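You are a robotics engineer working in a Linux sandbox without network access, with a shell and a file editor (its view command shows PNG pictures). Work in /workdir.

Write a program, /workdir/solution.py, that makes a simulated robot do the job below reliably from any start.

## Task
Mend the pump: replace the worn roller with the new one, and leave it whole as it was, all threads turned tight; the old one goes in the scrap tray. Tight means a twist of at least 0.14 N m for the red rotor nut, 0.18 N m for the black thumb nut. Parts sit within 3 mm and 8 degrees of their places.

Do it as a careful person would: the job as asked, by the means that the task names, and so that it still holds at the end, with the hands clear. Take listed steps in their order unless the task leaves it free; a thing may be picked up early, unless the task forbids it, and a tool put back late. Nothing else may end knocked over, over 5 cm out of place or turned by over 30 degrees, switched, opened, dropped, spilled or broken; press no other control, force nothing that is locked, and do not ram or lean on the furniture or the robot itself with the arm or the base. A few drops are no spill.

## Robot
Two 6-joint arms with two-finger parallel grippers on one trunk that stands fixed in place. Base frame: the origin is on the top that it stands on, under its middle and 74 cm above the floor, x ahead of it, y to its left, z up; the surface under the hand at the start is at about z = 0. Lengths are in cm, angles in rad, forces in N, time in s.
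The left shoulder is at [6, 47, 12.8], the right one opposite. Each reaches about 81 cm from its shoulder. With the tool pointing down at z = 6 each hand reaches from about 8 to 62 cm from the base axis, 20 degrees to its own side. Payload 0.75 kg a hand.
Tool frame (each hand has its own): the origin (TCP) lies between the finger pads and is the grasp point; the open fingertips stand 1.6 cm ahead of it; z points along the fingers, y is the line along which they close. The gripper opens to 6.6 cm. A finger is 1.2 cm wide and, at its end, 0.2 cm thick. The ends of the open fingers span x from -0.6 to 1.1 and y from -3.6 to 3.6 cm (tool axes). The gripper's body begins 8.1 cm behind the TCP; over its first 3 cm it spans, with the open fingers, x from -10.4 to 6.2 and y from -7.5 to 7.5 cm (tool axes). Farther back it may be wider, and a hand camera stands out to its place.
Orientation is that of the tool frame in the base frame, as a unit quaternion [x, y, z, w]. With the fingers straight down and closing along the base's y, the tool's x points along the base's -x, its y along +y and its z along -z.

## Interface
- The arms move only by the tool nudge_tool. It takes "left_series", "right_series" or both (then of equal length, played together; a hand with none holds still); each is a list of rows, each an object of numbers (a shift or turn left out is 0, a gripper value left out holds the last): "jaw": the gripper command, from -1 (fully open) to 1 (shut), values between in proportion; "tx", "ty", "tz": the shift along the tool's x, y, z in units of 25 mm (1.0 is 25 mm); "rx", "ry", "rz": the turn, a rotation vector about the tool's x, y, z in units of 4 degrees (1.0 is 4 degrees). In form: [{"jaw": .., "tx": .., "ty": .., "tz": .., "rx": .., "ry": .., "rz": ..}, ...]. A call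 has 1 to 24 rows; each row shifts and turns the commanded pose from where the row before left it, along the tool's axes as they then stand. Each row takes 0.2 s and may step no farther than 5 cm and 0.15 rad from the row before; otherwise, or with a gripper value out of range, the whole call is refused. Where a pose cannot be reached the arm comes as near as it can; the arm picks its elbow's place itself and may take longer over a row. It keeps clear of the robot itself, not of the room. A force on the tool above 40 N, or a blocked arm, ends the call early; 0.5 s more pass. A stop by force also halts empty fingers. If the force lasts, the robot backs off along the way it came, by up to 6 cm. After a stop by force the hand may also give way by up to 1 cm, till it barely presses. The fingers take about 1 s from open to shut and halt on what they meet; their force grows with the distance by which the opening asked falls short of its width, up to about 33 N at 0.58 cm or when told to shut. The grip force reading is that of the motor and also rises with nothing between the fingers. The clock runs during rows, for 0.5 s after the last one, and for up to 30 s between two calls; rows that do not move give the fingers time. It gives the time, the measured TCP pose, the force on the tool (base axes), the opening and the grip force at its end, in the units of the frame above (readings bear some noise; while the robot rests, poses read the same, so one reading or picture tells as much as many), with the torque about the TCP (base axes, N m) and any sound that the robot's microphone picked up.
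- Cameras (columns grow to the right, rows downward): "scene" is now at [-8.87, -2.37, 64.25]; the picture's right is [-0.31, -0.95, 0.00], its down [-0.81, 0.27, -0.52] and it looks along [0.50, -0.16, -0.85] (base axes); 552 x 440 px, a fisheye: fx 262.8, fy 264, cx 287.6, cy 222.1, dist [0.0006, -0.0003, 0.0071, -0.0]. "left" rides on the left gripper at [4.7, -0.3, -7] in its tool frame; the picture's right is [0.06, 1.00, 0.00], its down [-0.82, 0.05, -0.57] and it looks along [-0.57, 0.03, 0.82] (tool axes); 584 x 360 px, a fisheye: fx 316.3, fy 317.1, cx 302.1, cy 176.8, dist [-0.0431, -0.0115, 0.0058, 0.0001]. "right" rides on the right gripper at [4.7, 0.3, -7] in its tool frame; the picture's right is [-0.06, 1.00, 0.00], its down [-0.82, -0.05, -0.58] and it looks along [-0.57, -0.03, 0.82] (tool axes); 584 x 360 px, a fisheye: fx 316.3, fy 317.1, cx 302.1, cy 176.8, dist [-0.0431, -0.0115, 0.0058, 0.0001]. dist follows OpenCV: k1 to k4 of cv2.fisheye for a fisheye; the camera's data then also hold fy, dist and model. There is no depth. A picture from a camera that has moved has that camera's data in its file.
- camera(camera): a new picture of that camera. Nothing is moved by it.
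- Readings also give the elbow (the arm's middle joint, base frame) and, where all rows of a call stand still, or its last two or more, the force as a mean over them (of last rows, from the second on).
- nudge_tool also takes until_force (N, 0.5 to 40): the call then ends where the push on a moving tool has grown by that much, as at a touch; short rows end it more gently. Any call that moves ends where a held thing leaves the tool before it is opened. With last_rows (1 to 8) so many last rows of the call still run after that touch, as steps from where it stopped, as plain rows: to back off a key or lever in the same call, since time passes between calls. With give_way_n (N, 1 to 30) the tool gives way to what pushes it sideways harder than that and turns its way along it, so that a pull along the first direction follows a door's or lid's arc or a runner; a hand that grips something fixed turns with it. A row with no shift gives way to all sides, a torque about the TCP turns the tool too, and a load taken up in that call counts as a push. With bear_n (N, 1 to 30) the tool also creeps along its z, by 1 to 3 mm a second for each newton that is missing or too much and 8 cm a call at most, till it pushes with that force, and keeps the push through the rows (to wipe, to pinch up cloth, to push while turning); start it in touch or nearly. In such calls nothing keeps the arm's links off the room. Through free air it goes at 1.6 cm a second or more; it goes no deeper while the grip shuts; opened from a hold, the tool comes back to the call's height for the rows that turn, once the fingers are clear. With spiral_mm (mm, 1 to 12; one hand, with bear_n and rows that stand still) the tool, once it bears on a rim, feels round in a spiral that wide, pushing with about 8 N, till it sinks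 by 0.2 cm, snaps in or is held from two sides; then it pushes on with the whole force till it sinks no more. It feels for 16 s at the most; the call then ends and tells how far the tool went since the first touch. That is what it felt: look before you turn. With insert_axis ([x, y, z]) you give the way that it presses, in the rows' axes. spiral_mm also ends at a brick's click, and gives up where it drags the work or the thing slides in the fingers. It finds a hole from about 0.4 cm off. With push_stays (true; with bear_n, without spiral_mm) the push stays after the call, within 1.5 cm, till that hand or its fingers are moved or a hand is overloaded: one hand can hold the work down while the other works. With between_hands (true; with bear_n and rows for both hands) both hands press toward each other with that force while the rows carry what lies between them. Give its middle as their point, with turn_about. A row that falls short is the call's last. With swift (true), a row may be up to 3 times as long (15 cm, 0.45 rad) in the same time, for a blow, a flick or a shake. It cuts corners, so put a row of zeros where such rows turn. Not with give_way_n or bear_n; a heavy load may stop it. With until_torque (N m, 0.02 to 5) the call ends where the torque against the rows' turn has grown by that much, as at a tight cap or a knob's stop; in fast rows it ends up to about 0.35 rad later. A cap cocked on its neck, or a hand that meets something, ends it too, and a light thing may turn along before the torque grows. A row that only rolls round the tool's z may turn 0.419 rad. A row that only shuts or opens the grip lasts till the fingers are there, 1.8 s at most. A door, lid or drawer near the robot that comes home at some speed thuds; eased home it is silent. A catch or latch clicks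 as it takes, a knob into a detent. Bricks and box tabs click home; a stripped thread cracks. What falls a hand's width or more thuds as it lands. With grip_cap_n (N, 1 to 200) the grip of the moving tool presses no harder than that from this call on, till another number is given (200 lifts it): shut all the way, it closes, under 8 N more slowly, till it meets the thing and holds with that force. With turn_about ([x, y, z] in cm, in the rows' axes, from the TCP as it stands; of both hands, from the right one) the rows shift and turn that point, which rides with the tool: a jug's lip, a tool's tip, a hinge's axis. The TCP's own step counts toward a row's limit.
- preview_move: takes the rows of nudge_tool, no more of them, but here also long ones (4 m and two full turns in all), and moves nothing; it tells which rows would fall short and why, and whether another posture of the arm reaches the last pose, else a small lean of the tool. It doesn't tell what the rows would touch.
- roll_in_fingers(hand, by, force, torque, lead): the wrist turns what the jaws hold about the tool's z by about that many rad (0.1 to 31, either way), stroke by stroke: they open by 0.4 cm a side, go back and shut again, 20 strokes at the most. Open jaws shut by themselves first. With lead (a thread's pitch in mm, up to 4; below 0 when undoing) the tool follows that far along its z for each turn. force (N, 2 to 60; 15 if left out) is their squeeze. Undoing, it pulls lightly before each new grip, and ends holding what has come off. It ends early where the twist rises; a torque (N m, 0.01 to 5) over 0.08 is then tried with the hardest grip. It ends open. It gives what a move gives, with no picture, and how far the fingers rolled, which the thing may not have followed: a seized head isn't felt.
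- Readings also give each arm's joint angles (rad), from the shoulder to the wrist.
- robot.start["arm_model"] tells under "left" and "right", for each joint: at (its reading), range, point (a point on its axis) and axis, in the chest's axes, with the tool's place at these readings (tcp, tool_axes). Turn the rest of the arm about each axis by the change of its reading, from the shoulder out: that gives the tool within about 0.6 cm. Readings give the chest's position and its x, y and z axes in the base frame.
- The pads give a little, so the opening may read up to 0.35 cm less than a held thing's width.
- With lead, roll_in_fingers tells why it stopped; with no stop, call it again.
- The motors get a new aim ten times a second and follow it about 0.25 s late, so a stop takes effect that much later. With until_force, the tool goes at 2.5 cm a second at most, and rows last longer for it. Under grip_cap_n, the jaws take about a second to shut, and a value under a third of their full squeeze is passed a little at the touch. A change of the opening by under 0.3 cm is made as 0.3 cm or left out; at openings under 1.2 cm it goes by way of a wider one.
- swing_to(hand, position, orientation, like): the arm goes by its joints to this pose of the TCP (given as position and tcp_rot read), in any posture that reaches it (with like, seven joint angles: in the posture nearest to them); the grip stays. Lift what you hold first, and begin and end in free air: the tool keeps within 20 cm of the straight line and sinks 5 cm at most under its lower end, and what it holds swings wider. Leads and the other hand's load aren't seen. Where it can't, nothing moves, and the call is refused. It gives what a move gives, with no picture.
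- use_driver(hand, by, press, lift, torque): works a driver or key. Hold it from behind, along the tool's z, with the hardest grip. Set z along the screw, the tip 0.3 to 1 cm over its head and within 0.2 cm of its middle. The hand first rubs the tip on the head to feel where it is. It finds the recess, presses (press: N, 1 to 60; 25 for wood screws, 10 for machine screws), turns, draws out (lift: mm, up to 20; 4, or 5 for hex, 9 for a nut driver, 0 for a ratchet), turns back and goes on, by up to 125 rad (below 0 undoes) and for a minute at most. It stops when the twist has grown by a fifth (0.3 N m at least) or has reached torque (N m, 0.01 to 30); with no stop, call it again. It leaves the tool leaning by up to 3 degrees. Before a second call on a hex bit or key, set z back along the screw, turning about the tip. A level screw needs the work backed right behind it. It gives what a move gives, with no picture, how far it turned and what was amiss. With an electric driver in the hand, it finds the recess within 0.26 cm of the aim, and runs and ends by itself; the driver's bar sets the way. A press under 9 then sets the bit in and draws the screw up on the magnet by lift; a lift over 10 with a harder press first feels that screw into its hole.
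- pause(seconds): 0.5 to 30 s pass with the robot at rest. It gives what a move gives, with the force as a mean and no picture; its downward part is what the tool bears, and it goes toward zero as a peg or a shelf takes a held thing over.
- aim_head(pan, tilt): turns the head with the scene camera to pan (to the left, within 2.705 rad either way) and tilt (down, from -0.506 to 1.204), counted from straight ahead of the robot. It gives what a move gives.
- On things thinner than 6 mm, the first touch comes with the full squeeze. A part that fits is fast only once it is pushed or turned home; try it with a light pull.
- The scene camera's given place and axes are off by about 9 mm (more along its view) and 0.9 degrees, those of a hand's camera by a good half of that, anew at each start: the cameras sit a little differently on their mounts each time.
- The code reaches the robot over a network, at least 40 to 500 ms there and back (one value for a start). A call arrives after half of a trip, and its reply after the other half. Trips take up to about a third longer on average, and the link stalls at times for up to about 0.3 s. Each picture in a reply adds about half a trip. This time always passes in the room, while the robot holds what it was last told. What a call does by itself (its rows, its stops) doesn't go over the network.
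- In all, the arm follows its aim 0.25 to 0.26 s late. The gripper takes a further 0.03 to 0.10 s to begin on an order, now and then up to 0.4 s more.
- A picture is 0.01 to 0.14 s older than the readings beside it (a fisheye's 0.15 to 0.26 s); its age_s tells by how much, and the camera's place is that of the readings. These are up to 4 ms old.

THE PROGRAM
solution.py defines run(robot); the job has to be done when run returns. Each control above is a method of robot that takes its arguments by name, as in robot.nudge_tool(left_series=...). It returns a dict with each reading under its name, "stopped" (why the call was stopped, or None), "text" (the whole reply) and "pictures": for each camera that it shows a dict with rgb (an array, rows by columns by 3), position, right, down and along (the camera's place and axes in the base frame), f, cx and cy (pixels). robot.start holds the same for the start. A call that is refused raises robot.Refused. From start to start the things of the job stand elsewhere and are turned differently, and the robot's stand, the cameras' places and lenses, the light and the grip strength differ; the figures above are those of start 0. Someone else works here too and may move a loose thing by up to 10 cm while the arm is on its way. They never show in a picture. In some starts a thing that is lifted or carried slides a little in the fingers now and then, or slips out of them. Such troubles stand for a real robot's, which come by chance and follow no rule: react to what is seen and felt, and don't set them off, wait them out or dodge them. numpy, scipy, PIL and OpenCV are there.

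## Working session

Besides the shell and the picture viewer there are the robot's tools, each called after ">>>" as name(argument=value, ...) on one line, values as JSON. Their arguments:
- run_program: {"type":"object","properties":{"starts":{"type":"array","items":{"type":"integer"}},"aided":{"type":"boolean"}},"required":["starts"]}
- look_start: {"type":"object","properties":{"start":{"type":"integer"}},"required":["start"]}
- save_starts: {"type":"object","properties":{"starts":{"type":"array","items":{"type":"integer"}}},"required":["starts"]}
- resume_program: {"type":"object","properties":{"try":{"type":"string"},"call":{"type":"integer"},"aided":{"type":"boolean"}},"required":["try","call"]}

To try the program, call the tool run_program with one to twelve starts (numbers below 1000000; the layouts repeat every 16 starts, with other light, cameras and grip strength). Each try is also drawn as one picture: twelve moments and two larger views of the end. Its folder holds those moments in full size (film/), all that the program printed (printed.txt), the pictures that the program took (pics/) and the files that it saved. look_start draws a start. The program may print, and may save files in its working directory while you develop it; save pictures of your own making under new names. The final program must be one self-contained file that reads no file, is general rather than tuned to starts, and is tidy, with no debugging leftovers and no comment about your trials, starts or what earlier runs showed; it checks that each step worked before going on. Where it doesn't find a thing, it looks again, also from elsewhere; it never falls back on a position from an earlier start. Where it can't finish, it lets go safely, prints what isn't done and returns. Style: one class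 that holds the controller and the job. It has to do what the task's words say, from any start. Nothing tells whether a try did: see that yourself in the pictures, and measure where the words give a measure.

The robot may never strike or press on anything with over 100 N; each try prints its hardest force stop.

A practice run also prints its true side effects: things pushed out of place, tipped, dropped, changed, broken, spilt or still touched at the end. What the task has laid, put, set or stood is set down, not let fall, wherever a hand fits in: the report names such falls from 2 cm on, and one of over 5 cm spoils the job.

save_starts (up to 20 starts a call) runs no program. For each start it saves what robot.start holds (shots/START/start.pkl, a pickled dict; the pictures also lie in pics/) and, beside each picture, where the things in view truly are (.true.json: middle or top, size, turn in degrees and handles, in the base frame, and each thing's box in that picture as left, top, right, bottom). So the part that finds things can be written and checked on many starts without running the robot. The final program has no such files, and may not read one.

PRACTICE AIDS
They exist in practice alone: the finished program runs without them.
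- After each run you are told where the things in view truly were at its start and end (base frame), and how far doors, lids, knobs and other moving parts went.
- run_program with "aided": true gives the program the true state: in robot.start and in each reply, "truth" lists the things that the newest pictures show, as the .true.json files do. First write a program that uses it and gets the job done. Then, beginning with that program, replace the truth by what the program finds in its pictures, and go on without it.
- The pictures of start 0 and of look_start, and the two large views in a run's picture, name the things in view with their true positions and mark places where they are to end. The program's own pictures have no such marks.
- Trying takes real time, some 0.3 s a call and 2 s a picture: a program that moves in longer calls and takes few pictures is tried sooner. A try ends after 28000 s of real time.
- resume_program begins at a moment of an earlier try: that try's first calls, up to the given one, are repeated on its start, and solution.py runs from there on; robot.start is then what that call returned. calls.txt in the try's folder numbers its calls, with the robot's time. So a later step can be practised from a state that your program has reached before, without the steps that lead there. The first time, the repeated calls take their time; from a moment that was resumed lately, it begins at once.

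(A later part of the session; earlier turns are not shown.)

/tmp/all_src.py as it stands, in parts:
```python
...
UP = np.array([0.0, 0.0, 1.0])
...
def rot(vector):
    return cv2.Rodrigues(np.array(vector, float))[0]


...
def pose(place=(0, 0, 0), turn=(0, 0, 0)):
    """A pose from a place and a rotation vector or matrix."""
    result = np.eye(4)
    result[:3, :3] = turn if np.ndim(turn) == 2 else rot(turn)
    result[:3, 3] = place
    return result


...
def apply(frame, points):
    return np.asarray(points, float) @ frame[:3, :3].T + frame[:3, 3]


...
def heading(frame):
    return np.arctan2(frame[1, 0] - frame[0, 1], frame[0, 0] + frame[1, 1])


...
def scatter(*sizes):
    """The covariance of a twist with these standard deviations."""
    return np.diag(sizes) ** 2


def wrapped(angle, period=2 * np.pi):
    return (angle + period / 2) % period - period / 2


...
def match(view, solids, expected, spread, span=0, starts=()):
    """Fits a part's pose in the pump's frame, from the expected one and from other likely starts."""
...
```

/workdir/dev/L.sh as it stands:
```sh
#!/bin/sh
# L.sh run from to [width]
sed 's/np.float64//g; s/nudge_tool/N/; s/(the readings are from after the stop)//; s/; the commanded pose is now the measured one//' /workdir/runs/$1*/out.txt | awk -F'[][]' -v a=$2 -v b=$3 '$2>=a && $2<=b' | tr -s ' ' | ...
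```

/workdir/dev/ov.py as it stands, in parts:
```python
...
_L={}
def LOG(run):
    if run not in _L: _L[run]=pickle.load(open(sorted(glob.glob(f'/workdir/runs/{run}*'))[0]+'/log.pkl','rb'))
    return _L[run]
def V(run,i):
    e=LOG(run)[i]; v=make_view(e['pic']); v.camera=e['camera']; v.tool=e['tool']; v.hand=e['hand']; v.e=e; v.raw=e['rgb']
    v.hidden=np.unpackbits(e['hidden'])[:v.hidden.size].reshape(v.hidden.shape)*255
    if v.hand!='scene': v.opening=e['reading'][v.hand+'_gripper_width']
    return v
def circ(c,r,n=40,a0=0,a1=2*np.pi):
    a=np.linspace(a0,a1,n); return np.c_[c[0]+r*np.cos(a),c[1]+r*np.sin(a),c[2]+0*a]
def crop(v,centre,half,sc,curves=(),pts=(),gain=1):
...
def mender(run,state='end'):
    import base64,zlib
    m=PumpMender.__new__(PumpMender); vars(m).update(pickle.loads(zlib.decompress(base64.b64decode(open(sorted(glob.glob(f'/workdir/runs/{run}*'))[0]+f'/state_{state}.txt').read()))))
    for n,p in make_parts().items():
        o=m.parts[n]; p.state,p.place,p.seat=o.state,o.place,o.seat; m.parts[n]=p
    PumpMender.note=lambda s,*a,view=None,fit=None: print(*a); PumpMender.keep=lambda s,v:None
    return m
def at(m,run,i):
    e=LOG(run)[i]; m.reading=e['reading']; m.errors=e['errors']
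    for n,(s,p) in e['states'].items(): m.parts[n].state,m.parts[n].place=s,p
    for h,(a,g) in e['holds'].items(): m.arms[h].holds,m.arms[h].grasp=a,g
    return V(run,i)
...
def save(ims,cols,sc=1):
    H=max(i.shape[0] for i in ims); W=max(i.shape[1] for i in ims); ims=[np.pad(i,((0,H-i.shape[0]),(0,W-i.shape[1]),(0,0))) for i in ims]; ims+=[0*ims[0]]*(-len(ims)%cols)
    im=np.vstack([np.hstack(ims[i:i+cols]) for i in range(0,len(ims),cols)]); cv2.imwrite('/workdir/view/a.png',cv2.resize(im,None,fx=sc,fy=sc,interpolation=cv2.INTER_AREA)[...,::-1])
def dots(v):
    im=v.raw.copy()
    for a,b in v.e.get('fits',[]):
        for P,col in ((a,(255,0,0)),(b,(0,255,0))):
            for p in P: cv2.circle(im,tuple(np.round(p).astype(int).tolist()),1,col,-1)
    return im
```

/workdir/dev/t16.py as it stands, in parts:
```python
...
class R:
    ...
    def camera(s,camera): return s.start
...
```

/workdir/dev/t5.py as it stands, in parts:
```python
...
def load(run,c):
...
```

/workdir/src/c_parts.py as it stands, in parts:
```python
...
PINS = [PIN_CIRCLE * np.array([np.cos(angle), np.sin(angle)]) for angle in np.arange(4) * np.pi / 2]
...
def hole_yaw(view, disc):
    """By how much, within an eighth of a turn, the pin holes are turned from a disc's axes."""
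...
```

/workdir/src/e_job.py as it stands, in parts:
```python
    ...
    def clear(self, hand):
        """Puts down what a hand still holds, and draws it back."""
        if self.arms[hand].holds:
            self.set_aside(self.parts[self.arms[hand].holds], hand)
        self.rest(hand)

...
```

```bash
cd /workdir; sh dev/L.sh 023_start51 170 222 170; echo; sh dev/L.sh 023_start51 441 466 170
```

```text
[170] part worn roller [-1.93 -0.1 7.85] tilt 0.9 54 0.96 [0.96 0.93] #33
[170] grasp [ 3.3 0.2 26. ] [ 0.4 -0.9]
[176] part worn roller [-9.96 -0.89 3.69] tilt 0.6 55 0.98 [0.98 1. ] #36
[176] grasp [ 3.2 0.1 26.3] [-0.1 -0.6]
[178] lowered [ 0.5 -0.5 0.2] [1.1, -1.8, 14.8]
[181] guess worn roller [-9.94 -1.04 0. ] right
[186] part worn roller [-9.85 -1.23 -0.02] tilt 0.1 97 0.99 [0.99 0.52 0.49] #37
[188] part worn roller [-9.87 -1.24 -0.06] tilt 0.1 97 0.99 #38
[190] part worn roller [-9.88 -1.26 -0.06] tilt 0.1 97 0.99 #39
[190] trim right [-0.3 0.1 1.8] [0.2 0.3 0. ] [ 0.3 -2.1 -0.4 7.1 -3.2 -0.5]
[191] > N right {'grip_cap_n': 200} t 427.7 at [-10.29 -1.27 2.21] F [-0.2, 0.3, 7.0] Tz 0.03 w 1.59 30.5 roll -1.796 lead [ 0 -4 0 -1 -3 3] 
[193] part worn roller [-9.94 -1.38 2.98] tilt 0.2 52 0.98 [0.98 0.98] #40
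[193] grasp [ 4.2 -0.1 23.1] [-0.4 0.2]
[195] over tray 353 353
[196] part worn roller [ -6.42 -18.31 7.34] tilt 0.3 50 0.94 [0.94 0.93] #42
[196] grasp [ 4.1 -0.1 23.2] [-0.4 0.2]
[198] lowered [-0.4 -0.1 0.2] [-0.3, -0.7, 15.6]
[201] guess worn roller [ -6.55 -18.21 0.39] right
[203] part worn roller [ -6.35 -12.33 -0.09] tilt 0.1 59 0.6 [0.6 0.61 0.6 ] #43
[203] part worn roller [-15.03 14.74 0.98] tilt 89.9 61 0.74 [0.51 0.74 0.68] #43
[203] !! the worn roller isn't in the tray 
[203] == scrap the worn roller 1 t 444.3
[205] guess worn roller [-16.06 14.38 0.13] left
[207] part worn roller [-15.62 4.6 0.9 ] tilt 90.0 31 0.51 [0.32 0.51 0.49] #45
[207] part worn roller [-18.01 14.42 0.98] tilt 90.0 28 0.37 [0.18 0.37 0.36] #45
[220] guess worn roller [-13.86 3.4 0. ] right
[222] part worn roller [-10.55 -18.4 0.95] tilt 90.0 27 0.71 [0.46 0.71 0.59] #51
[222] CHECKPOINT 07 after call 222
[222] == fit the new roller 0 t 479.4

[441] learn left 189 0.86 maha 0.7 #109
[441] local [-0.2 -0.3 0.1] [-0. -0.3 -0.1] [ 0.04 -0.02 -0.02]
[441] part left thumb nut [-0.03 6.01 12.1 ] tilt 0.6 104 1.0 #109
[441] seated [-0.3 0.1 0. ]
[441] CHECKPOINT 01 after call 441
[441] == check the scrap tray 0 t 907.1
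[442] guess worn roller [-11.54 -18.84 0.1 ] right
[445] part worn roller [-10.18 -20.21 0.95] tilt 90.0 42 0.59 [0.49 0.59 0.57] #111
[458] guess worn roller [-11.03 -19.39 0. ] right
[460] part worn roller [-11.34 -19.51 -0.11] tilt 0.1 54 0.55 [0.55 0.59 0.56] #117
[463] guess worn roller [ -6.86 -16.68 0. ] right
[466] part worn roller [ -6.5 -18.29 0.34] tilt 0.2 98 1.0 [1. 0.54 0.53] #119
[466] CHECKPOINT 00 after call 466
[466] == clear the left hand 0 t 953.1
[466] == clear the right hand 0 t 953.1
```

```bash
cd /workdir; sh dev/L.sh 023_start58 173 317 170 | grep -v -E 'trim|local|learn'
```

```text
[173] part worn roller [ -4.19 -28.78 0.58] tilt 0.7 98 1.0 [1. 0.55 0.54] #37
[173] CHECKPOINT 07 after call 173
[173] == fit the new roller 0 t 364.3
[175] guess new roller [ 1.12 13.75 0. ] left
[177] part new roller [ 0.55 13.67 0.05] tilt 0.1 89 0.91 [0.91 0.63 0.61] #39
[179] part new roller [ 0.57 13.66 0.07] tilt 0.2 89 0.91 #40
[181] part new roller [ 0.59 13.73 0.04] tilt 0.3 93 0.95 #41
[183] part new roller [ 0.56 13.66 0.07] tilt 0.2 88 0.9 #42
[184] > N left {'grip_cap_n': 200} t 381.9 at [ 0.53 13.97 2.4 ] F [-1.8, 2.1, 4.3] Tz 0.02 w 1.57 33.6 roll 2.512 lead [ -6 -2 -2 5 0 -13] 
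[186] part new roller [ 0.49 13.65 3.1 ] tilt 0.4 53 1.0 [1. 1.] #43
[186] grasp [ 2.6 0. 23.3] [-0.1 0. ]
[189] part new roller [-20.18 7.9 4.12] tilt 0.7 51 0.96 [0.96 0.94] #45
[189] grasp [ 2.6 0.1 23.3] [ 0.4 -0.2]
[191] lowered [ 0.2 -1.9 1.1] [1.5, -2.3, 18.7]
[194] guess new roller [-19.97 7.81 0. ] right
[197] part new roller [-20. 7.79 0.05] tilt 0.1 93 0.95 [0.95 0.69 0.65] #46
[199] part new roller [-20. 7.79 0.05] tilt 0.1 0 0.0 #47
[199] !! the new roller is no longer where it was 
[199] == fit the new roller 1 t 406.7
[199] guess new roller [-20. 7.79 0.05] right
[201] part new roller [-23. 13.59 0.03] tilt 0.1 83 0.85 [0.85 0.72 0.6 ] #48
[204] part new roller [-23.01 13.6 0.02] tilt 0.1 96 0.98 #49
[206] part new roller [-23.02 13.57 0.07] tilt 0.3 97 0.99 #50
[208] part new roller [-23.01 13.6 0.13] tilt 0.7 96 0.98 #51
[210] > N left {'grip_cap_n': 200} t 422.7 at [-23.06 13.53 2.47] F [-0.9, 0.2, 6.0] Tz 0.06 w 1.57 33.3 roll 0.211 lead [-4 -3 2 -3 3 -1] 
[212] part new roller [-22.92 13.44 3.18] tilt 1.1 54 0.98 [0.98 0.98] #52
[212] grasp [ 0.7 0.1 23.4] [ 1. -0.7]
[215] part new roller [-20.2 7.92 3.91] tilt 0.1 45 0.85 [0.85 0.83] #54
[215] grasp [ 0.8 0.3 23.5] [ 1. -0.5]
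[217] lowered [-0.2 -2.2 1.3] [-1.4, -3.6, 17.7]
[220] guess new roller [-20.03 7.77 0. ] right
[223] part new roller [-20.04 7.78 -0.09] tilt 0.0 93 0.95 [0.95 0.68 0.61] #55
[225] part new roller [-20.07 7.77 0. ] tilt 0.2 87 0.89 #56
[227] part new roller [-20.03 7.78 -0.07] tilt 0.2 93 0.95 #57
[230] > N right {'grip_cap_n': 200} t 452.8 at [-19.86 7.88 2.53] F [0.1, 10.5, -0.4] Tz 0.0 w 1.57 33.1 roll 0.979 lead [ -1 -49 0 -3 -3 3] 
[232] part new roller [-19.93 7.84 3.19] tilt 0.3 50 0.91 [0.91 0.91] #58
[232] grasp [ 2. -0.1 26.3] [0.2 0.2]
[234] rotor 0.9 161 0.88 #59
[236] part new roller [-2.05 -0.07 12.2 ] tilt 0.7 52 0.95 [0.95 0.91] #60
[236] grasp [ 2.1 -0.1 26.1] [-0.1 0.1]
[236] offset [-2. -0.5 59.5] [7.4, 14.2, 2.3]
[238] part new roller [-1.94 -0.12 9.3 ] tilt 0.3 49 0.89 [0.89 0.91] #61
[238] grasp [ 2.1 -0.1 26.1] [ 0.2 -0. ]
[238] offset [-0.6 -0.9 31.1] [0.1, -1.4, 1.5]
[241] part new roller [-2.01 -0.07 7.71] tilt 1.1 47 0.84 [0.84 0.83] #62
[241] grasp [ 2.1 -0.1 26.1] [0.1 0.5]
[241] offset [-0.4 -0.4 15.9] [1.4, 2.9, 4.0]
[241] put [-0.4 -0.4 15.9]
[242] home [ 0.3 -0.5 0.3] [0.9, 4.3, 18.5]
[246] part new roller [-1.91 -0.05 6.34] tilt 1.9 87 0.89 #63
[246] seated [-0.1 -0.2 1.4]
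[246] CHECKPOINT 06 after call 246
[246] == fit the disc 0 t 470.6
[246] guess disc [-16.07 -14.82 0. ] right
[248] part disc [-16.03 -14.85 0.42] tilt 0.1 46 0.96 #64
[250] part disc [-16. -14.81 0.34] tilt 0.2 44 0.92 #65
[252] part disc [-15.98 -14.8 0.31] tilt 0.2 47 0.98 #66
[253] > N right {'grip_cap_n': 200} t 479.3 at [-15.94 -14.65 2.01] F [-1.0, -0.2, 7.9] Tz 0.03 w 5.42 33.2 roll 0.482 lead [-4 -3 4 -5 -4 0] 
[255] part disc [-15.98 -14.64 3.24] tilt 0.5 36 0.97 [0.97 0.97] #67
[255] grasp [ 1.5 -0.1 17. ] [ 0.1 -0.2]
[257] rotor 3.3 143 0.89 #68
[259] part disc [-0.14 0.08 13.45] tilt 0.6 35 0.95 [0.95 0.95] #69
[259] grasp [ 1.5 -0.1 17.1] [ 0.1 -0.4]
[259] offset [-2.2 0.5 49.6] [7.6, 15.2, 2.6]
[261] part disc [-0.06 -0.2 10.57] tilt 0.3 35 0.95 [0.95 0.95] #70
[261] grasp [ 1.4 -0. 17.1] [ 0.3 -0.3]
[261] offset [-0.6 -1.8 20.8] [0.4, 1.6, 2.4]
[264] part disc [-0.07 -0.15 9.11] tilt 4.2 35 0.97 [0.76 0.97] #71
[264] grasp [ 1.9 -0. 16.6] [-3.8 0.5]
[264] offset [-0.7 -0.7 6.3] [0.7, 1.5, 3.0]
[264] put [-0.7 -0.7 6.3]
[265] home [-0.5 -0.2 1.6] [0.6, 2.5, 18.7]
[270] part disc [-0.05 -0.07 8.79] tilt 0.6 46 0.96 #72
[270] seated [-0.5 -0.7 2.9]
[270] CHECKPOINT 05 after call 270
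[270] == fit the rotor nut 0 t 497.9
[270] guess rotor nut [ 0.01 -16.94 0. ] right
[272] part rotor nut [ 0.06 -17. 0.13] tilt 0.0 104 1.0 [1. 0.72 0.7 ] #73
[274] part rotor nut [ 0.09 -16.99 0.21] tilt 0.1 101 0.97 #74
[276] part rotor nut [ 0.09 -16.98 0.21] tilt 0.2 94 0.9 #75
[277] > N right {'grip_cap_n': 200} t 506.7 at [ 0.06 -16.91 2.44] F [1.7, 1.3, 7.0] Tz 0.0 w 2.62 32.8 roll 0.091 lead [-3 -3 1 -1 -2 -1] 
[279] part rotor nut [ 0.06 -16.99 3.25] tilt 0.7 76 0.93 [0.93 0.93] #76
[279] grasp [ 0.1 -0.3 22.2] [-0.2 0.8]
[282] part rotor nut [-0.01 0.08 13.59] tilt 0.4 74 0.91 [0.91 0.93] #77
[282] grasp [ 0.1 -0.3 22.1] [-0.1 0.7]
[282] offset [-1.4 0.3 36.9] [4.2, 7.4, 3.6]
[284] part rotor nut [-0.01 0.18 10.83] tilt 0.2 74 0.91 [0.91 0.93] #78
[284] grasp [ 0.1 -0.3 22.1] [-0.1 0.6]
[284] offset [-0.6 1.5 9.2] [1.8, 2.7, 3.7]
[289] part rotor nut [ 0.04 0.04 10.03] tilt 0.3 76 0.94 [0.94 0.96] #79
[289] grasp [ 0.1 -0.3 22.1] [-0.3 0.6]
[289] offset [-0.3 0.4 0.5] [1.8, 5.0, 20.3]
[289] put [-0.3 0.4 0.5]
[291] part rotor nut [-0.03 0.04 9.89] tilt 0.2 73 0.9 [0.9 0.94] #80
[291] grasp [ 0.1 -0.3 22. ] [-0.5 0.5]
[291] offset [-0.9 0.2 -0.4] [4.3, 8.5, 8.9]
[293] > N right {'grip_cap_n': 200, 'until_torque': 0.12} t 535.6 at [-0.05 0.05 12.06] F [2.1, 4.3, -0.6] Tz 0.02 w 2.66 33.0 roll 2.939 lead [ 0 -30 -11 -1 6 394] 
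[293] stroke 0.47 off [-0.5 0.5 -0.5]
[295] > N right {'grip_cap_n': 200, 'until_torque': 0.12} t 544.0 at [-0.02 0.09 12.04] F [1.0, -1.5, -3.6] Tz 0.02 w 2.69 32.9 roll 2.936 lead [ -1 -25 -9 -1 6 397] 
[295] stroke 0.38 off [-0.2 0.9 0.2]
[297] > N right {'grip_cap_n': 200, 'until_torque': 0.12} t 553.1 at [-0.08 -0.11 11.84] F [-1.5, -0.6, -1.0] Tz 0.01 w 2.62 33.3 roll 2.932 lead [ 1 -22 -11 -2 3 401] 
[297] stroke 0.28 off [-0.8 -1.1 -0.9]
[299] > N right {'grip_cap_n': 200, 'until_torque': 0.12} t 561.4 at [-0.08 -0.09 11.79] F [3.5, 7.3, 4.1] Tz 0.04 w 2.62 33.4 roll 2.934 lead [ 0 -25 -11 -2 3 399] 
[299] stroke 0.19 off [-0.8 -0.9 -0.4]
[301] > N right {'grip_cap_n': 200, 'until_torque': 0.12} t 569.7 at [-0.07 -0.04 11.59] F [-3.7, -5.0, -4.6] Tz 0.07 w 2.66 33.0 roll 2.939 lead [ -1 -27 -13 0 7 394] 
[301] stroke 0.1 off [-0.7 -0.4 -1.5]
[303] > N right {'grip_cap_n': 200, 'until_torque': 0.12} t 576.9 at [-0.02 -0. 11.64] F [-2.9, -5.8, -0.1] Tz -0.11 w 2.62 33.1 roll -0.386 lead [ -1 -28 -12 1 -1 -2564]
[303] stroke 0.06 off [-0.2 -0. -0.1]
[304] part rotor nut [ 0.03 -0.03 9.35] tilt 0.3 78 0.96 #81
[308] > N right {'grip_cap_n': 200} t 581.5 at [-0.02 -0.02 11.68] F [-1.1, -2.9, 0.5] Tz -0.07 w 2.62 33.1 roll -0.988 lead [ 0 -26 -10 1 3 0] 
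[313] twists [0. 0.17 0.24 0.28 0.27 0.37] off 0.04
[317] part rotor nut [ 0.01 -0.04 9.42] tilt 0.4 104 1.0 #82
[317] seated [ 0.1 -0.4 1.2]
[317] CHECKPOINT 04 after call 317
[317] == fit the guard 0 t 590.3
[317] guess guard [-14. -0.02 0. ] right
```

```bash
cd /workdir/dev; cat tr.py; python3 tr.py 023_start58 20 90 "steel rotor,disc" | cut -c1-200
```

```text
import sys
from ov import *
run=sys.argv[1]; a,b=int(sys.argv[2]),int(sys.argv[3]); names=sys.argv[4].split(',')
L=LOG(run); c=np.round((L[-1]['errors'][:2]-[29.7,3])/5)*5+[29.7,3]
for i in range(a,min(b+1,len(L))):
    T=L[i]['truth'] or []
    print(i,L[i]['hand'],'; '.join(f"{t['name'][-10:]} {np.round(np.array(t['centre'])-np.r_[c,0],2).tolist()} y{t['yaw']:.0f} t{t['tilt']:.0f}" for t in T if 'centre' in t and any(n in t['name'] for n in names)))
20 right teel rotor [0.0, 0.0, 7.3] y-90 t0; rotor disc [0.0, 0.0, 8.9] y-90 t0
21 scene teel rotor [0.0, 0.0, 7.3] y-90 t0; rotor disc [0.0, 0.0, 8.9] y-90 t0
22 right teel rotor [0.0, 0.0, 7.3] y-90 t0; rotor disc [0.0, 0.0, 8.9] y-90 t0
23 right teel rotor [0.0, 0.0, 7.3] y-90 t0; rotor disc [0.0, 0.0, 8.9] y-90 t0
24 right teel rotor [0.0, 0.0, 7.3] y-90 t0; rotor disc [0.0, 0.0, 8.9] y-90 t0
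25 scene teel rotor [0.0, 0.0, 7.3] y-90 t0; rotor disc [0.0, 0.0, 8.9] y-90 t0
26 right teel rotor [0.0, 0.0, 7.3] y-90 t0; rotor disc [0.0, 0.0, 8.9] y-90 t0
27 right teel rotor [0.0, 0.0, 7.3] y-90 t0; rotor disc [0.0, 0.0, 8.9] y-90 t0
28 right teel rotor [0.0, 0.0, 7.3] y-90 t0; rotor disc [0.1, 0.1, 10.6] y-90 t0
29 scene teel rotor [0.0, 0.0, 7.3] y-90 t0; rotor disc [0.0, 0.0, 16.6] y-90 t0
30 right teel rotor [0.0, 0.0, 7.3] y-90 t0; rotor disc [-16.0, -14.9, 4.1] y-94 t1
31 right teel rotor [0.0, 0.0, 7.3] y-90 t0; rotor disc [-15.9, -14.7, 0.4] y-87 t0
32 right teel rotor [0.0, 0.0, 7.3] y-90 t0; rotor disc [-15.9, -14.7, 0.4] y-87 t0
33 right teel rotor [0.0, 0.0, 7.3] y-89 t0; rotor disc [-15.9, -14.7, 0.4] y-87 t0
34 scene teel rotor [0.0, 0.0, 7.3] y-89 t0; rotor disc [-15.9, -14.7, 0.4] y-87 t0
35 right teel rotor [0.0, 0.0, 7.3] y-89 t0; rotor disc [-15.9, -14.7, 0.4] y-87 t0
36 right teel rotor [0.0, 0.0, 7.3] y-89 t0; rotor disc [-15.9, -14.7, 0.4] y-87 t0
37 right teel rotor [0.0, 0.0, 7.3] y-89 t0; rotor disc [-15.9, -14.7, 0.4] y-87 t0
38 scene teel rotor [0.0, 0.0, 7.3] y-89 t0; rotor disc [-15.9, -14.7, 0.4] y-87 t0
39 left teel rotor [0.0, 0.0, 7.3] y-89 t0; rotor disc [-15.9, -14.7, 0.4] y-87 t0
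40 left teel rotor [0.0, 0.0, 7.3] y-89 t0; rotor disc [-15.9, -14.7, 0.4] y-87 t0
41 left teel rotor [0.0, 0.0, 7.3] y-89 t0; rotor disc [-15.9, -14.7, 0.4] y-87 t0
42 left teel rotor [0.0, 0.0, 7.3] y-89 t0; rotor disc [-15.9, -14.7, 0.4] y-87 t0
43 left teel rotor [0.0, 0.0, 7.3] y-89 t0; rotor disc [-15.9, -14.7, 0.4] y-87 t0
44 scene teel rotor [0.0, 0.0, 7.3] y-89 t0; rotor disc [-15.9, -14.7, 0.4] y-87 t0
45 left teel rotor [0.0, 0.0, 7.3] y-89 t0; rotor disc [-15.9, -14.7, 0.4] y-87 t0
46 right teel rotor [0.0, 0.0, 7.3] y-89 t0; rotor disc [-15.9, -14.7, 0.4] y-87 t0
47 right teel rotor [0.0, 0.0, 7.3] y-89 t0; rotor disc [-15.9, -14.7, 0.4] y-87 t0
48 right teel rotor [0.0, 0.0, 7.3] y-89 t0; rotor disc [-15.9, -14.7, 0.4] y-87 t0
49 left teel rotor [0.0, 0.0, 7.3] y-89 t0; rotor disc [-15.9, -14.7, 0.4] y-87 t0
50 left teel rotor [0.0, 0.0, 7.3] y-89 t0; rotor disc [-15.9, -14.7, 0.4] y-87 t0
51 left teel rotor [0.0, 0.0, 7.3] y-89 t0; rotor disc [-15.9, -14.7, 0.4] y-87 t0
52 left teel rotor [0.0, 0.0, 7.3] y-89 t0; rotor disc [-15.9, -14.7, 0.4] y-87 t0
53 scene teel rotor [0.0, 0.0, 7.3] y-89 t0; rotor disc [-15.9, -14.7, 0.4] y-87 t0
54 left teel rotor [0.0, 0.0, 7.3] y-89 t0; rotor disc [-15.9, -14.7, 0.4] y-87 t0
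55 right teel rotor [0.0, 0.0, 7.3] y-89 t0; rotor disc [-15.9, -14.7, 0.4] y-87 t0
56 right teel rotor [0.0, 0.0, 7.3] y-89 t0; rotor disc [-15.9, -14.7, 0.4] y-87 t0
57 right teel rotor [0.0, 0.0, 7.3] y-89 t0; rotor disc [-15.9, -14.7, 0.4] y-87 t0
58 right teel rotor [0.0, 0.0, 7.3] y-89 t0; rotor disc [-15.9, -14.7, 0.4] y-87 t0
59 right teel rotor [0.0, 0.0, 7.3] y-89 t0; rotor disc [-15.9, -14.7, 0.4] y-87 t0
60 right teel rotor [0.0, 0.0, 7.3] y-89 t0; rotor disc [-15.9, -14.7, 0.4] y-87 t0
61 right teel rotor [0.0, 0.0, 7.3] y-89 t0; rotor disc [-15.9, -14.7, 0.4] y-87 t0
62 right teel rotor [0.0, 0.0, 7.3] y-89 t0; rotor disc [-15.9, -14.7, 0.4] y-87 t0
63 right teel rotor [0.0, 0.0, 7.3] y-87 t0; rotor disc [-15.9, -14.7, 0.4] y-87 t0
64 right teel rotor [0.0, 0.0, 7.3] y-87 t0; rotor disc [-15.9, -14.7, 0.4] y-87 t0
65 right teel rotor [0.0, 0.0, 7.3] y-87 t0; rotor disc [-15.9, -14.7, 0.4] y-87 t0
66 right teel rotor [0.0, 0.0, 7.3] y-87 t0; rotor disc [-15.9, -14.7, 0.4] y-87 t0
67 right teel rotor [0.0, 0.0, 7.3] y-87 t0; rotor disc [-15.9, -14.5, 3.4] y-87 t0
68 right teel rotor [0.0, 0.0, 7.3] y-87 t0; rotor disc [2.8, -0.5, 15.9] y-136 t1
69 right teel rotor [0.0, 0.0, 7.3] y-87 t0; rotor disc [-0.1, 0.2, 13.7] y-86 t1
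70 right teel rotor [0.0, 0.0, 7.3] y-87 t0; rotor disc [0.0, -0.1, 10.8] y-81 t0
71 right teel rotor [0.0, 0.0, 7.3] y-83 t0; rotor disc [0.0, 0.1, 9.2] y-81 t3
72 right teel rotor [0.0, 0.0, 7.3] y-83 t0; rotor disc [0.0, 0.1, 8.9] y-84 t0
73 right teel rotor [0.0, 0.0, 7.3] y-83 t0; rotor disc [0.0, 0.1, 8.9] y-84 t0
74 right teel rotor [0.0, 0.0, 7.3] y-83 t0; rotor disc [0.0, 0.1, 8.9] y-84 t0
75 right teel rotor [0.0, 0.0, 7.3] y-83 t0; rotor disc [0.0, 0.1, 8.9] y-84 t0
76 right teel rotor [0.0, 0.0, 7.3] y-83 t0; rotor disc [0.0, 0.1, 8.9] y-84 t0
77 right teel rotor [0.0, 0.0, 7.3] y-83 t0; rotor disc [0.0, 0.1, 8.9] y-84 t0
78 right teel rotor [0.0, 0.0, 7.3] y-83 t0; rotor disc [0.0, 0.1, 8.9] y-84 t0
79 right teel rotor [0.0, 0.0, 7.3] y-83 t0; rotor disc [0.0, 0.1, 8.9] y-84 t0
80 right teel rotor [0.0, 0.0, 7.3] y-83 t0; rotor disc [0.0, 0.1, 8.9] y-84 t0
81 right teel rotor [0.0, 0.0, 7.3] y-83 t0; rotor disc [0.0, 0.1, 8.9] y-84 t0
82 right teel rotor [0.0, 0.0, 7.3] y-83 t0; rotor disc [0.0, 0.1, 8.9] y-84 t0
83 right teel rotor [0.0, 0.0, 7.3] y-83 t0; rotor disc [0.0, 0.1, 8.9] y-84 t0
84 right teel rotor [0.0, 0.0, 7.3] y-83 t0; rotor disc [0.0, 0.1, 8.9] y-84 t0
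85 right teel rotor [0.0, 0.0, 7.3] y-83 t0; rotor disc [0.0, 0.1, 8.9] y-84 t0
86 right teel rotor [0.0, 0.0, 7.3] y-83 t0; rotor disc [0.0, 0.1, 8.9] y-84 t0
87 right teel rotor [0.0, 0.0, 7.3] y-83 t0; rotor disc [0.0, 0.1, 8.9] y-84 t0
88 right teel rotor [0.0, 0.0, 7.3] y-83 t0; rotor disc [0.0, 0.1, 8.9] y-84 t0
89 right teel rotor [0.0, 0.0, 7.3] y-83 t0; rotor disc [0.0, 0.1, 8.9] y-84 t0
90 right teel rotor [0.0, 0.0, 7.3] y-83 t0; rotor disc [0.0, 0.1, 8.9] y-84 t0
```

```bash
cd /workdir/dev; cat > /tmp/v1.py <<'E'
from ov import *
save([dots(V('023_start51',i)) for i in (43,51,111,119)],2)
E
PYTHONPATH=. python3 /tmp/v1.py
```

```text
Traceback (most recent call last):
  File "/tmp/v1.py", line 1, in <module>
    from ov import *
  File "/workdir/dev/ov.py", line 1, in <module>
    import pickle,sys,glob,os,numpy as np,cv2
ModuleNotFoundError: No module named 'cv2'
```

View /workdir/view/a.png

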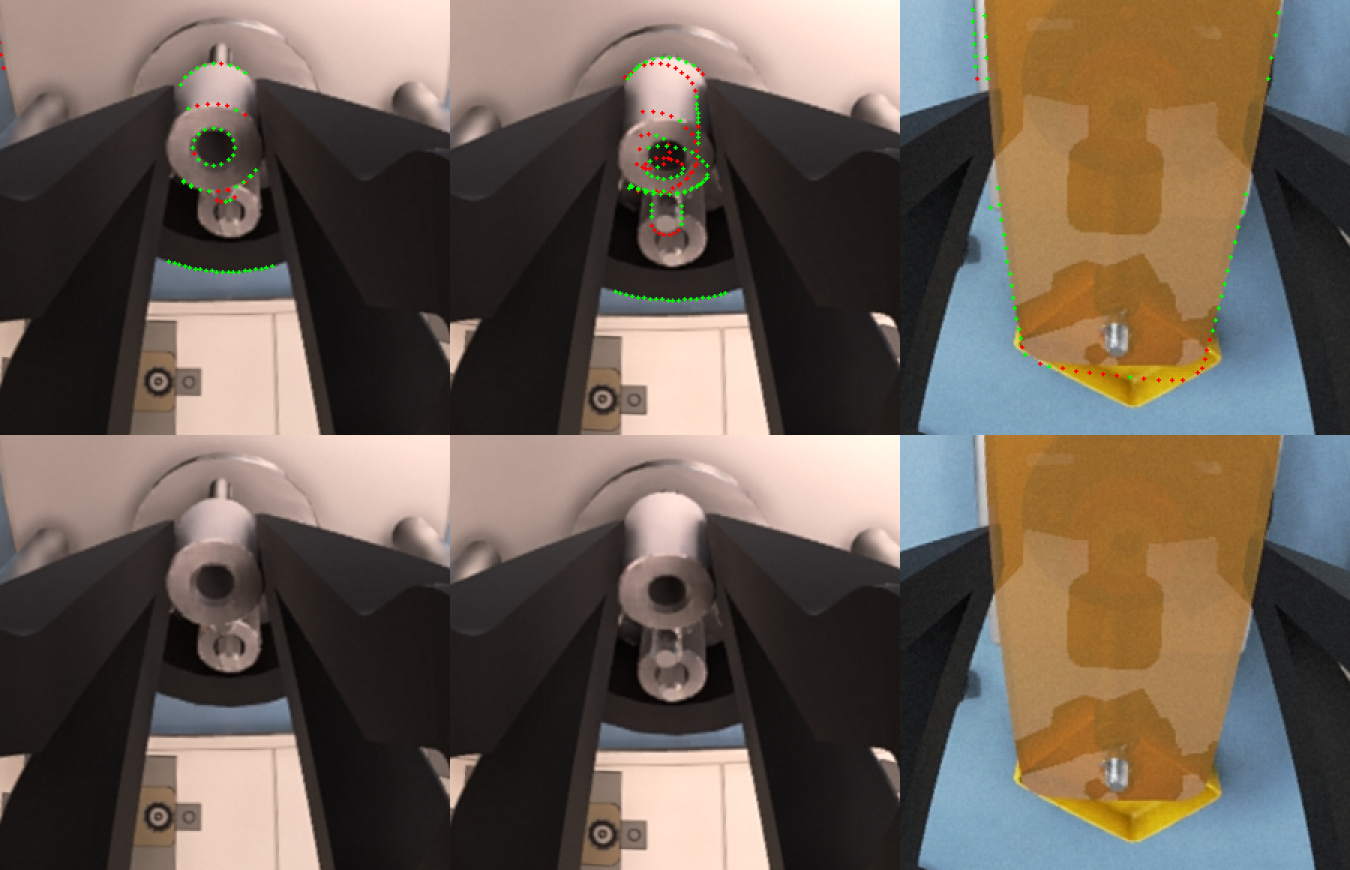

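```bash
cd /workdir/dev; echo $PYTHONPATH; cat > R <<'E'
#!/bin/sh
cd /workdir/dev; PYTHONPATH=$PYTHONPATH:/workdir/dev exec python3 "$@"
E
chmod +x R; ./R /tmp/v1.py
```

```text
(no output)
```

View /workdir/view/a.png

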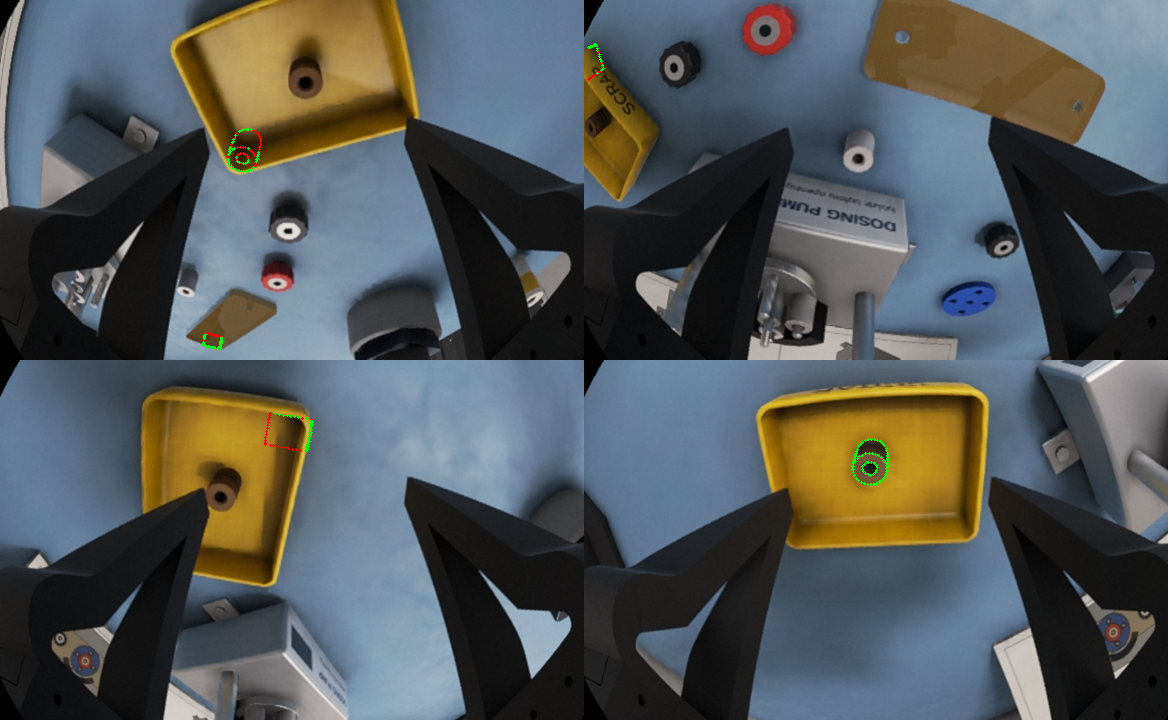

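```bash
cd /workdir/dev; cat > t22.py <<'E'
from ov import *
import re
from multiprocessing import Pool
def one(run):
    L=LOG(run); out=open(f'/workdir/runs/{run}/out.txt').read(); m=mender(run); res=[]
    for line in out.split('\n'):
        g=re.match(r'\[(\d+)\]\s+part disc \[(.*?)\] tilt (\S+) (\d+) (\S+).*#(\d+)',line)
        if not g: continue
        i=int(g[6]); v=at(m,run,i); T=[t for t in L[i]['truth'] or [] if 'disc' in t['name']]
        if not T: continue
        p=np.array(g[2].split(),float)
        f=match(v,m.parts['disc'].solids,pose(p),scatter(.1,.1,.1,.05,.05,.001),0)
        y=np.degrees(heading(f.place)+hole_yaw(v,f.place)+m.errors[2])
        res.append((run,i,L[i]['tag'],p,wrapped(y-T[0]['yaw'],90),f.place,T[0]['yaw']))
    _L.clear(); return res
from ov import _L
runs=[os.path.basename(r) for r in sorted(glob.glob('/workdir/runs/02[013]_*'))]
with Pool(8) as P: R=P.map(one,runs)
pickle.dump(R,open('/tmp/disc.pkl','wb'))
for r in R:
    if r: print(r[0][0],' '.join(f"{x[4]:5.1f}" + ('|' if k+1<len(r) and r[k+1][2]!=x[2] else '') for k,x in enumerate(r)))
E
nproc; time ./R t22.py
```

```text
2multiprocessing.pool.RemoteTraceback: 
"""
Traceback (most recent call last):
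  File "/workdir/dev/t22.py", line 5, in one
    L=LOG(run); out=open(f'/workdir/runs/{run}/out.txt').read(); m=mender(run); res=[]
  File "/workdir/dev/ov.py", line 7, in LOG
    if run not in _L: _L[run]=pickle.load(open(sorted(glob.glob(f'/workdir/runs/{run}*'))[0]+'/log.pkl','rb'))
                                          ~~~~^^^^^^^^^^^^^^^^^^^^^^^^^^^^^^^^^^^^^^^^^^^^^^^^^^^^^^^^^^^^^^^
FileNotFoundError: [Errno 2] No such file or directory: '/workdir/runs/020_start17/log.pkl'
"""

The above exception was the direct cause of the following exception:

Traceback (most recent call last):
  File "/workdir/dev/t22.py", line 18, in <module>
    with Pool(8) as P: R=P.map(one,runs)
                         ~~~~~^^^^^^^^^^
FileNotFoundError: [Errno 2] No such file or directory: '/workdir/runs/020_start17/log.pkl'

real	0m4.519s
user	0m4.805s
sys	0m1.938s
```

```bash
cd /workdir/dev; cat > t23.py <<'E'
from ov import *
from ov import _L
for r in sorted(glob.glob('/workdir/runs/02[013]_*')):
    run=os.path.basename(r); L=LOG(run); s=[]; last=None
    for i,e in enumerate(L):
        T=[t for t in e['truth'] or [] if 'steel rotor' in t['name']]
        if T and round(T[0]['yaw']+90)!=last: last=round(T[0]['yaw']+90); s.append(f"{e['tag'][-9:]}#{i}:{last}")
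    print(run,' '.join(s[1:])); _L.clear()
E
./R t23.py
```

```text
Traceback (most recent call last):
  File "/workdir/dev/t23.py", line 4, in <module>
    run=os.path.basename(r); L=LOG(run); s=[]; last=None
                               ~~~^^^^^
  File "/workdir/dev/ov.py", line 7, in LOG
    if run not in _L: _L[run]=pickle.load(open(sorted(glob.glob(f'/workdir/runs/{run}*'))[0]+'/log.pkl','rb'))
                                          ~~~~^^^^^^^^^^^^^^^^^^^^^^^^^^^^^^^^^^^^^^^^^^^^^^^^^^^^^^^^^^^^^^^
FileNotFoundError: [Errno 2] No such file or directory: '/workdir/runs/020_start17/log.pkl'
```

```bash
cd /workdir/dev; ls ../runs/*/log.pkl | wc -l; df -h /workdir | tail -1; du -sh ../runs; sed -i "s#runs=\[os.path.basename(r) for r in sorted(glob.glob('/workdir/runs/02\[013\]_\*'))\]#runs=[r.split('/')[-2] for r in sorted(glob.glob('/workdir/runs/02[013]_*/log.pkl'))]#; s/Pool(8)/Pool(2)/" t22.py; sed -i "s#02\[013\]_\*'#02[013]_*/log.pkl'#; s#run=os.path.basename(r)#run=r.split('/')[-2]#" t23.py; time ./R t22.py; ./R t23.py
```

```text
68
/dev/vda        252G  6.5G   75G   8% /
5.1G	../runs
020_start22   1.6   2.5   5.1|   1.1   1.1  -1.0   2.5  -2.6  -2.1   0.8   1.2
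020_start25   0.8   1.4   1.4|  -3.3  -2.5   1.7  -0.8  -0.7  -1.3   1.3  -0.9
020_start27   0.9   0.1  -0.2|   1.0   0.9   1.3   0.4  -0.4   0.1  -0.8   0.8
020_start28   1.3   3.3   1.5|   0.2  -0.7   1.4   1.6  -2.4   1.7   2.4  -1.0
020_start29  -0.7  -0.5  -1.1|  -0.9  -0.8  -1.8  -0.2  -0.0  -0.7  -0.3   0.1
020_start30   0.7   3.0  -3.5|   1.1 -13.7  10.4   0.6  -4.3  -7.3  -3.2  -0.4   0.7   0.9   1.8
020_start31   0.1  -0.7  -0.2|   0.1   0.4   0.1   0.1  -0.7  -1.3  -1.9   0.4
021_start32   0.3  -1.3  -0.5|   0.6   0.9   0.8   0.5  -1.4  -2.1  -1.6   0.1
021_start33   0.7   4.4  -0.8|   1.0   0.9   1.0  -1.1  -0.0  -0.1   0.7   0.5
021_start34   0.0  -0.5  -1.4|  -0.2   0.1  -1.6  -1.6  -0.6   0.1  -0.5   0.4
021_start36   0.5  -0.9  -1.0|   1.0   0.9  -0.4  -0.0  -1.0  -0.8   0.4  -0.8   0.3  -0.6   1.0
021_start37   0.4   0.1  -0.6|   0.8   1.1   0.3  -0.3  -0.4  -1.2  -1.3   1.3
021_start38   0.6   0.7   4.5|  -4.7  -0.5  -1.1  -0.8  -1.0  -0.1  -0.3  -0.1  -0.2
021_start39   0.4   0.3   0.9|   0.6   0.1   0.5   0.5  -0.3   0.1  -0.4   0.9
021_start40   1.3   3.9   1.2|  -0.1  -0.6   1.0   0.8   1.2   1.7   2.5   0.5
021_start41   0.6   2.1  -0.8|  -1.8  -3.5   0.7  -1.3   2.2   2.4   1.8   1.1   3.8  -1.8
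021_start43   0.8  -0.5  -0.9|   0.4   0.5   0.0  -0.3   0.8  -0.4  -0.4   1.5
021_start45  -0.5  -1.1  -0.8|  -0.4  -0.4  -0.7  -0.4  -1.7  -0.9  -2.3   0.1
021_start47   0.1  -1.7  -0.3|   0.5   0.4   0.5  -0.4  -0.7  -0.5  -1.1   0.0
023_start48   0.3  -0.4  -0.3|   0.9   1.0   0.3  -0.0  -0.6  -0.6  -0.4  -0.3
023_start49  -0.2   4.6  -2.3|   0.0  -0.0  -0.1  -0.1   0.2   0.7   1.3   1.0
023_start51  -0.6  -0.6  -0.0|  -0.2  -0.4  -0.8  -0.1  -1.8  -1.3  -1.4   0.0
023_start52   0.2  -0.3  -0.3|   0.4   0.8   1.3  -0.0  -0.3  -0.6  -0.7   0.8
023_start54   1.2   2.6   3.8|  -2.0  -0.4  -1.2  -0.8  -1.2  -0.1  -0.9  -0.8  -0.3
023_start56   0.5   3.0  -2.3|   0.3   0.3  -0.1  -1.2   0.6   0.3   0.5   0.3
023_start57  -0.6   2.6   0.2|  -0.6  -1.8   0.7  -0.8   2.6   1.6   3.5   1.7   5.0   0.2
023_start58   0.1   4.2  -3.9|  -1.1   0.4  -0.6   0.1  -5.3  -4.1  -4.4   0.1
020_start22 rn roller#33:-1 ew roller#47:-2  the disc#56:0
020_start25 ew roller#47:-1
020_start27 rn roller#33:-2 rn roller#34:0 ew roller#62:3  the disc#71:1
020_start28  the disc#28:1 rn roller#33:0 ew roller#46:-1 ew roller#47:0  the disc#56:2
020_start29 rn roller#33:-1 ew roller#64:-3 ew roller#65:-4  the disc#74:0
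020_start30 rn roller#33:-2 rn roller#34:-3 ew roller#65:-5 ew roller#66:-8  the disc#79:0
020_start31 rn roller#33:1 ew roller#59:3 ew roller#60:4  the disc#69:2
021_start32 rn roller#36:1 ew roller#63:0  the disc#73:1
021_start33 rn roller#33:2 ew roller#46:-1 ew roller#47:-4  the disc#56:-1
021_start34 rn roller#33:-3 ew roller#53:-4 ew roller#54:-3  the disc#62:-4  the disc#63:-1
021_start36 rn roller#33:-2 rn roller#34:-3 ew roller#52:-2 ew roller#53:-6 ew roller#54:-4 ew roller#55:-2  the disc#64:-1  the disc#65:0  the disc#66:-1
021_start37 rn roller#34:1 ew roller#61:-1  the disc#71:0
021_start38 rn roller#33:1 ew roller#46:0 ew roller#47:-1  the disc#57:0
021_start39 ew roller#59:1 ew roller#60:3  the disc#69:1
021_start40 rn roller#33:-1 ew roller#46:-4  the disc#56:-2
021_start41 rn roller#34:-2 ew roller#47:-1  the disc#58:-2
021_start43  the disc#28:-1 rn roller#33:-3  the disc#68:0
021_start45  the disc#69:1
021_start47 rn roller#33:2 rn roller#34:3 ew roller#63:4  the disc#73:2
023_start48 rn roller#33:-2 rn roller#34:-3 ew roller#60:-4 ew roller#61:-2  the disc#70:-1
023_start49 rn roller#33:4 rn roller#34:3 ew roller#47:2
023_start51 rn roller#33:3 ew roller#60:2
023_start52 rn roller#33:1 ew roller#52:3 ew roller#53:2  the disc#62:1
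023_start54 rn roller#33:1 ew roller#46:-1
023_start56 rn roller#34:2 ew roller#47:0 ew roller#48:-1
023_start57 rn roller#34:-1 ew roller#48:0  the disc#59:-2
023_start58 rn roller#33:1 ew roller#63:3  the disc#71:7
real	0m2.689s
user	0m4.024s
sys	0m0.527s
```

```bash
cd /workdir/dev; cat > /tmp/v2.py <<'E'
from ov import *
R=[x for r in pickle.load(open('/tmp/disc.pkl','rb')) for x in r]
bad=sorted(R,key=lambda x:-abs(x[4]))[:15]
ims=[]
for run,i,tag,p,err,place,yaw in bad:
    v=V(run,i); print(run,i,tag,p,round(err,1))
    true=pose(place[:3,3],place[:3,:3]@rot(UP*(np.radians(yaw)-heading(place))))
    d=np.linalg.norm(v.camera[:3,3]-p); half=int(316*3.3/d)
    im=crop(v,apply(place,UP*.8),half,3,[apply(true,circ([*q,.8],.36,10)) for q in PINS],gain=1.5)
    ims.append(cv2.resize(im,(280,280),interpolation=cv2.INTER_AREA))
save(ims,5)
E
./R /tmp/v2.py
```

```text
020_start30 68 fit the disc [ -6.79 -22.84   0.37] -13.7
020_start30 69 fit the disc [ -6.79 -22.84   0.37] 10.4
020_start30 73 fit the disc [ -9.59 -28.03   0.26] -7.3
023_start58 69 fit the disc [-0.14  0.08 13.45] -5.3
020_start22 30 take off the disc [-17.97  12.93   3.73] 5.1
023_start57 58 fit the disc [-0.01 -0.07  9.16] 5.0
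021_start38 48 fit the disc [-23.81  -3.01   0.26] -4.7
023_start49 28 take off the disc [-0.04 -0.03 10.33] 4.6
021_start38 30 take off the disc [-23.84  -3.11   3.95] 4.5
023_start58 71 fit the disc [-0.07 -0.15  9.11] -4.4
021_start33 28 take off the disc [-0.06  0.05  9.98] 4.4
020_start30 72 fit the disc [ -9.62 -28.     0.34] -4.3
023_start58 28 take off the disc [-0.04 -0.04 10.3 ] 4.2
023_start58 70 fit the disc [-0.06 -0.2  10.57] -4.1
023_start58 30 take off the disc [-16.16 -14.98   3.91] -3.9
```

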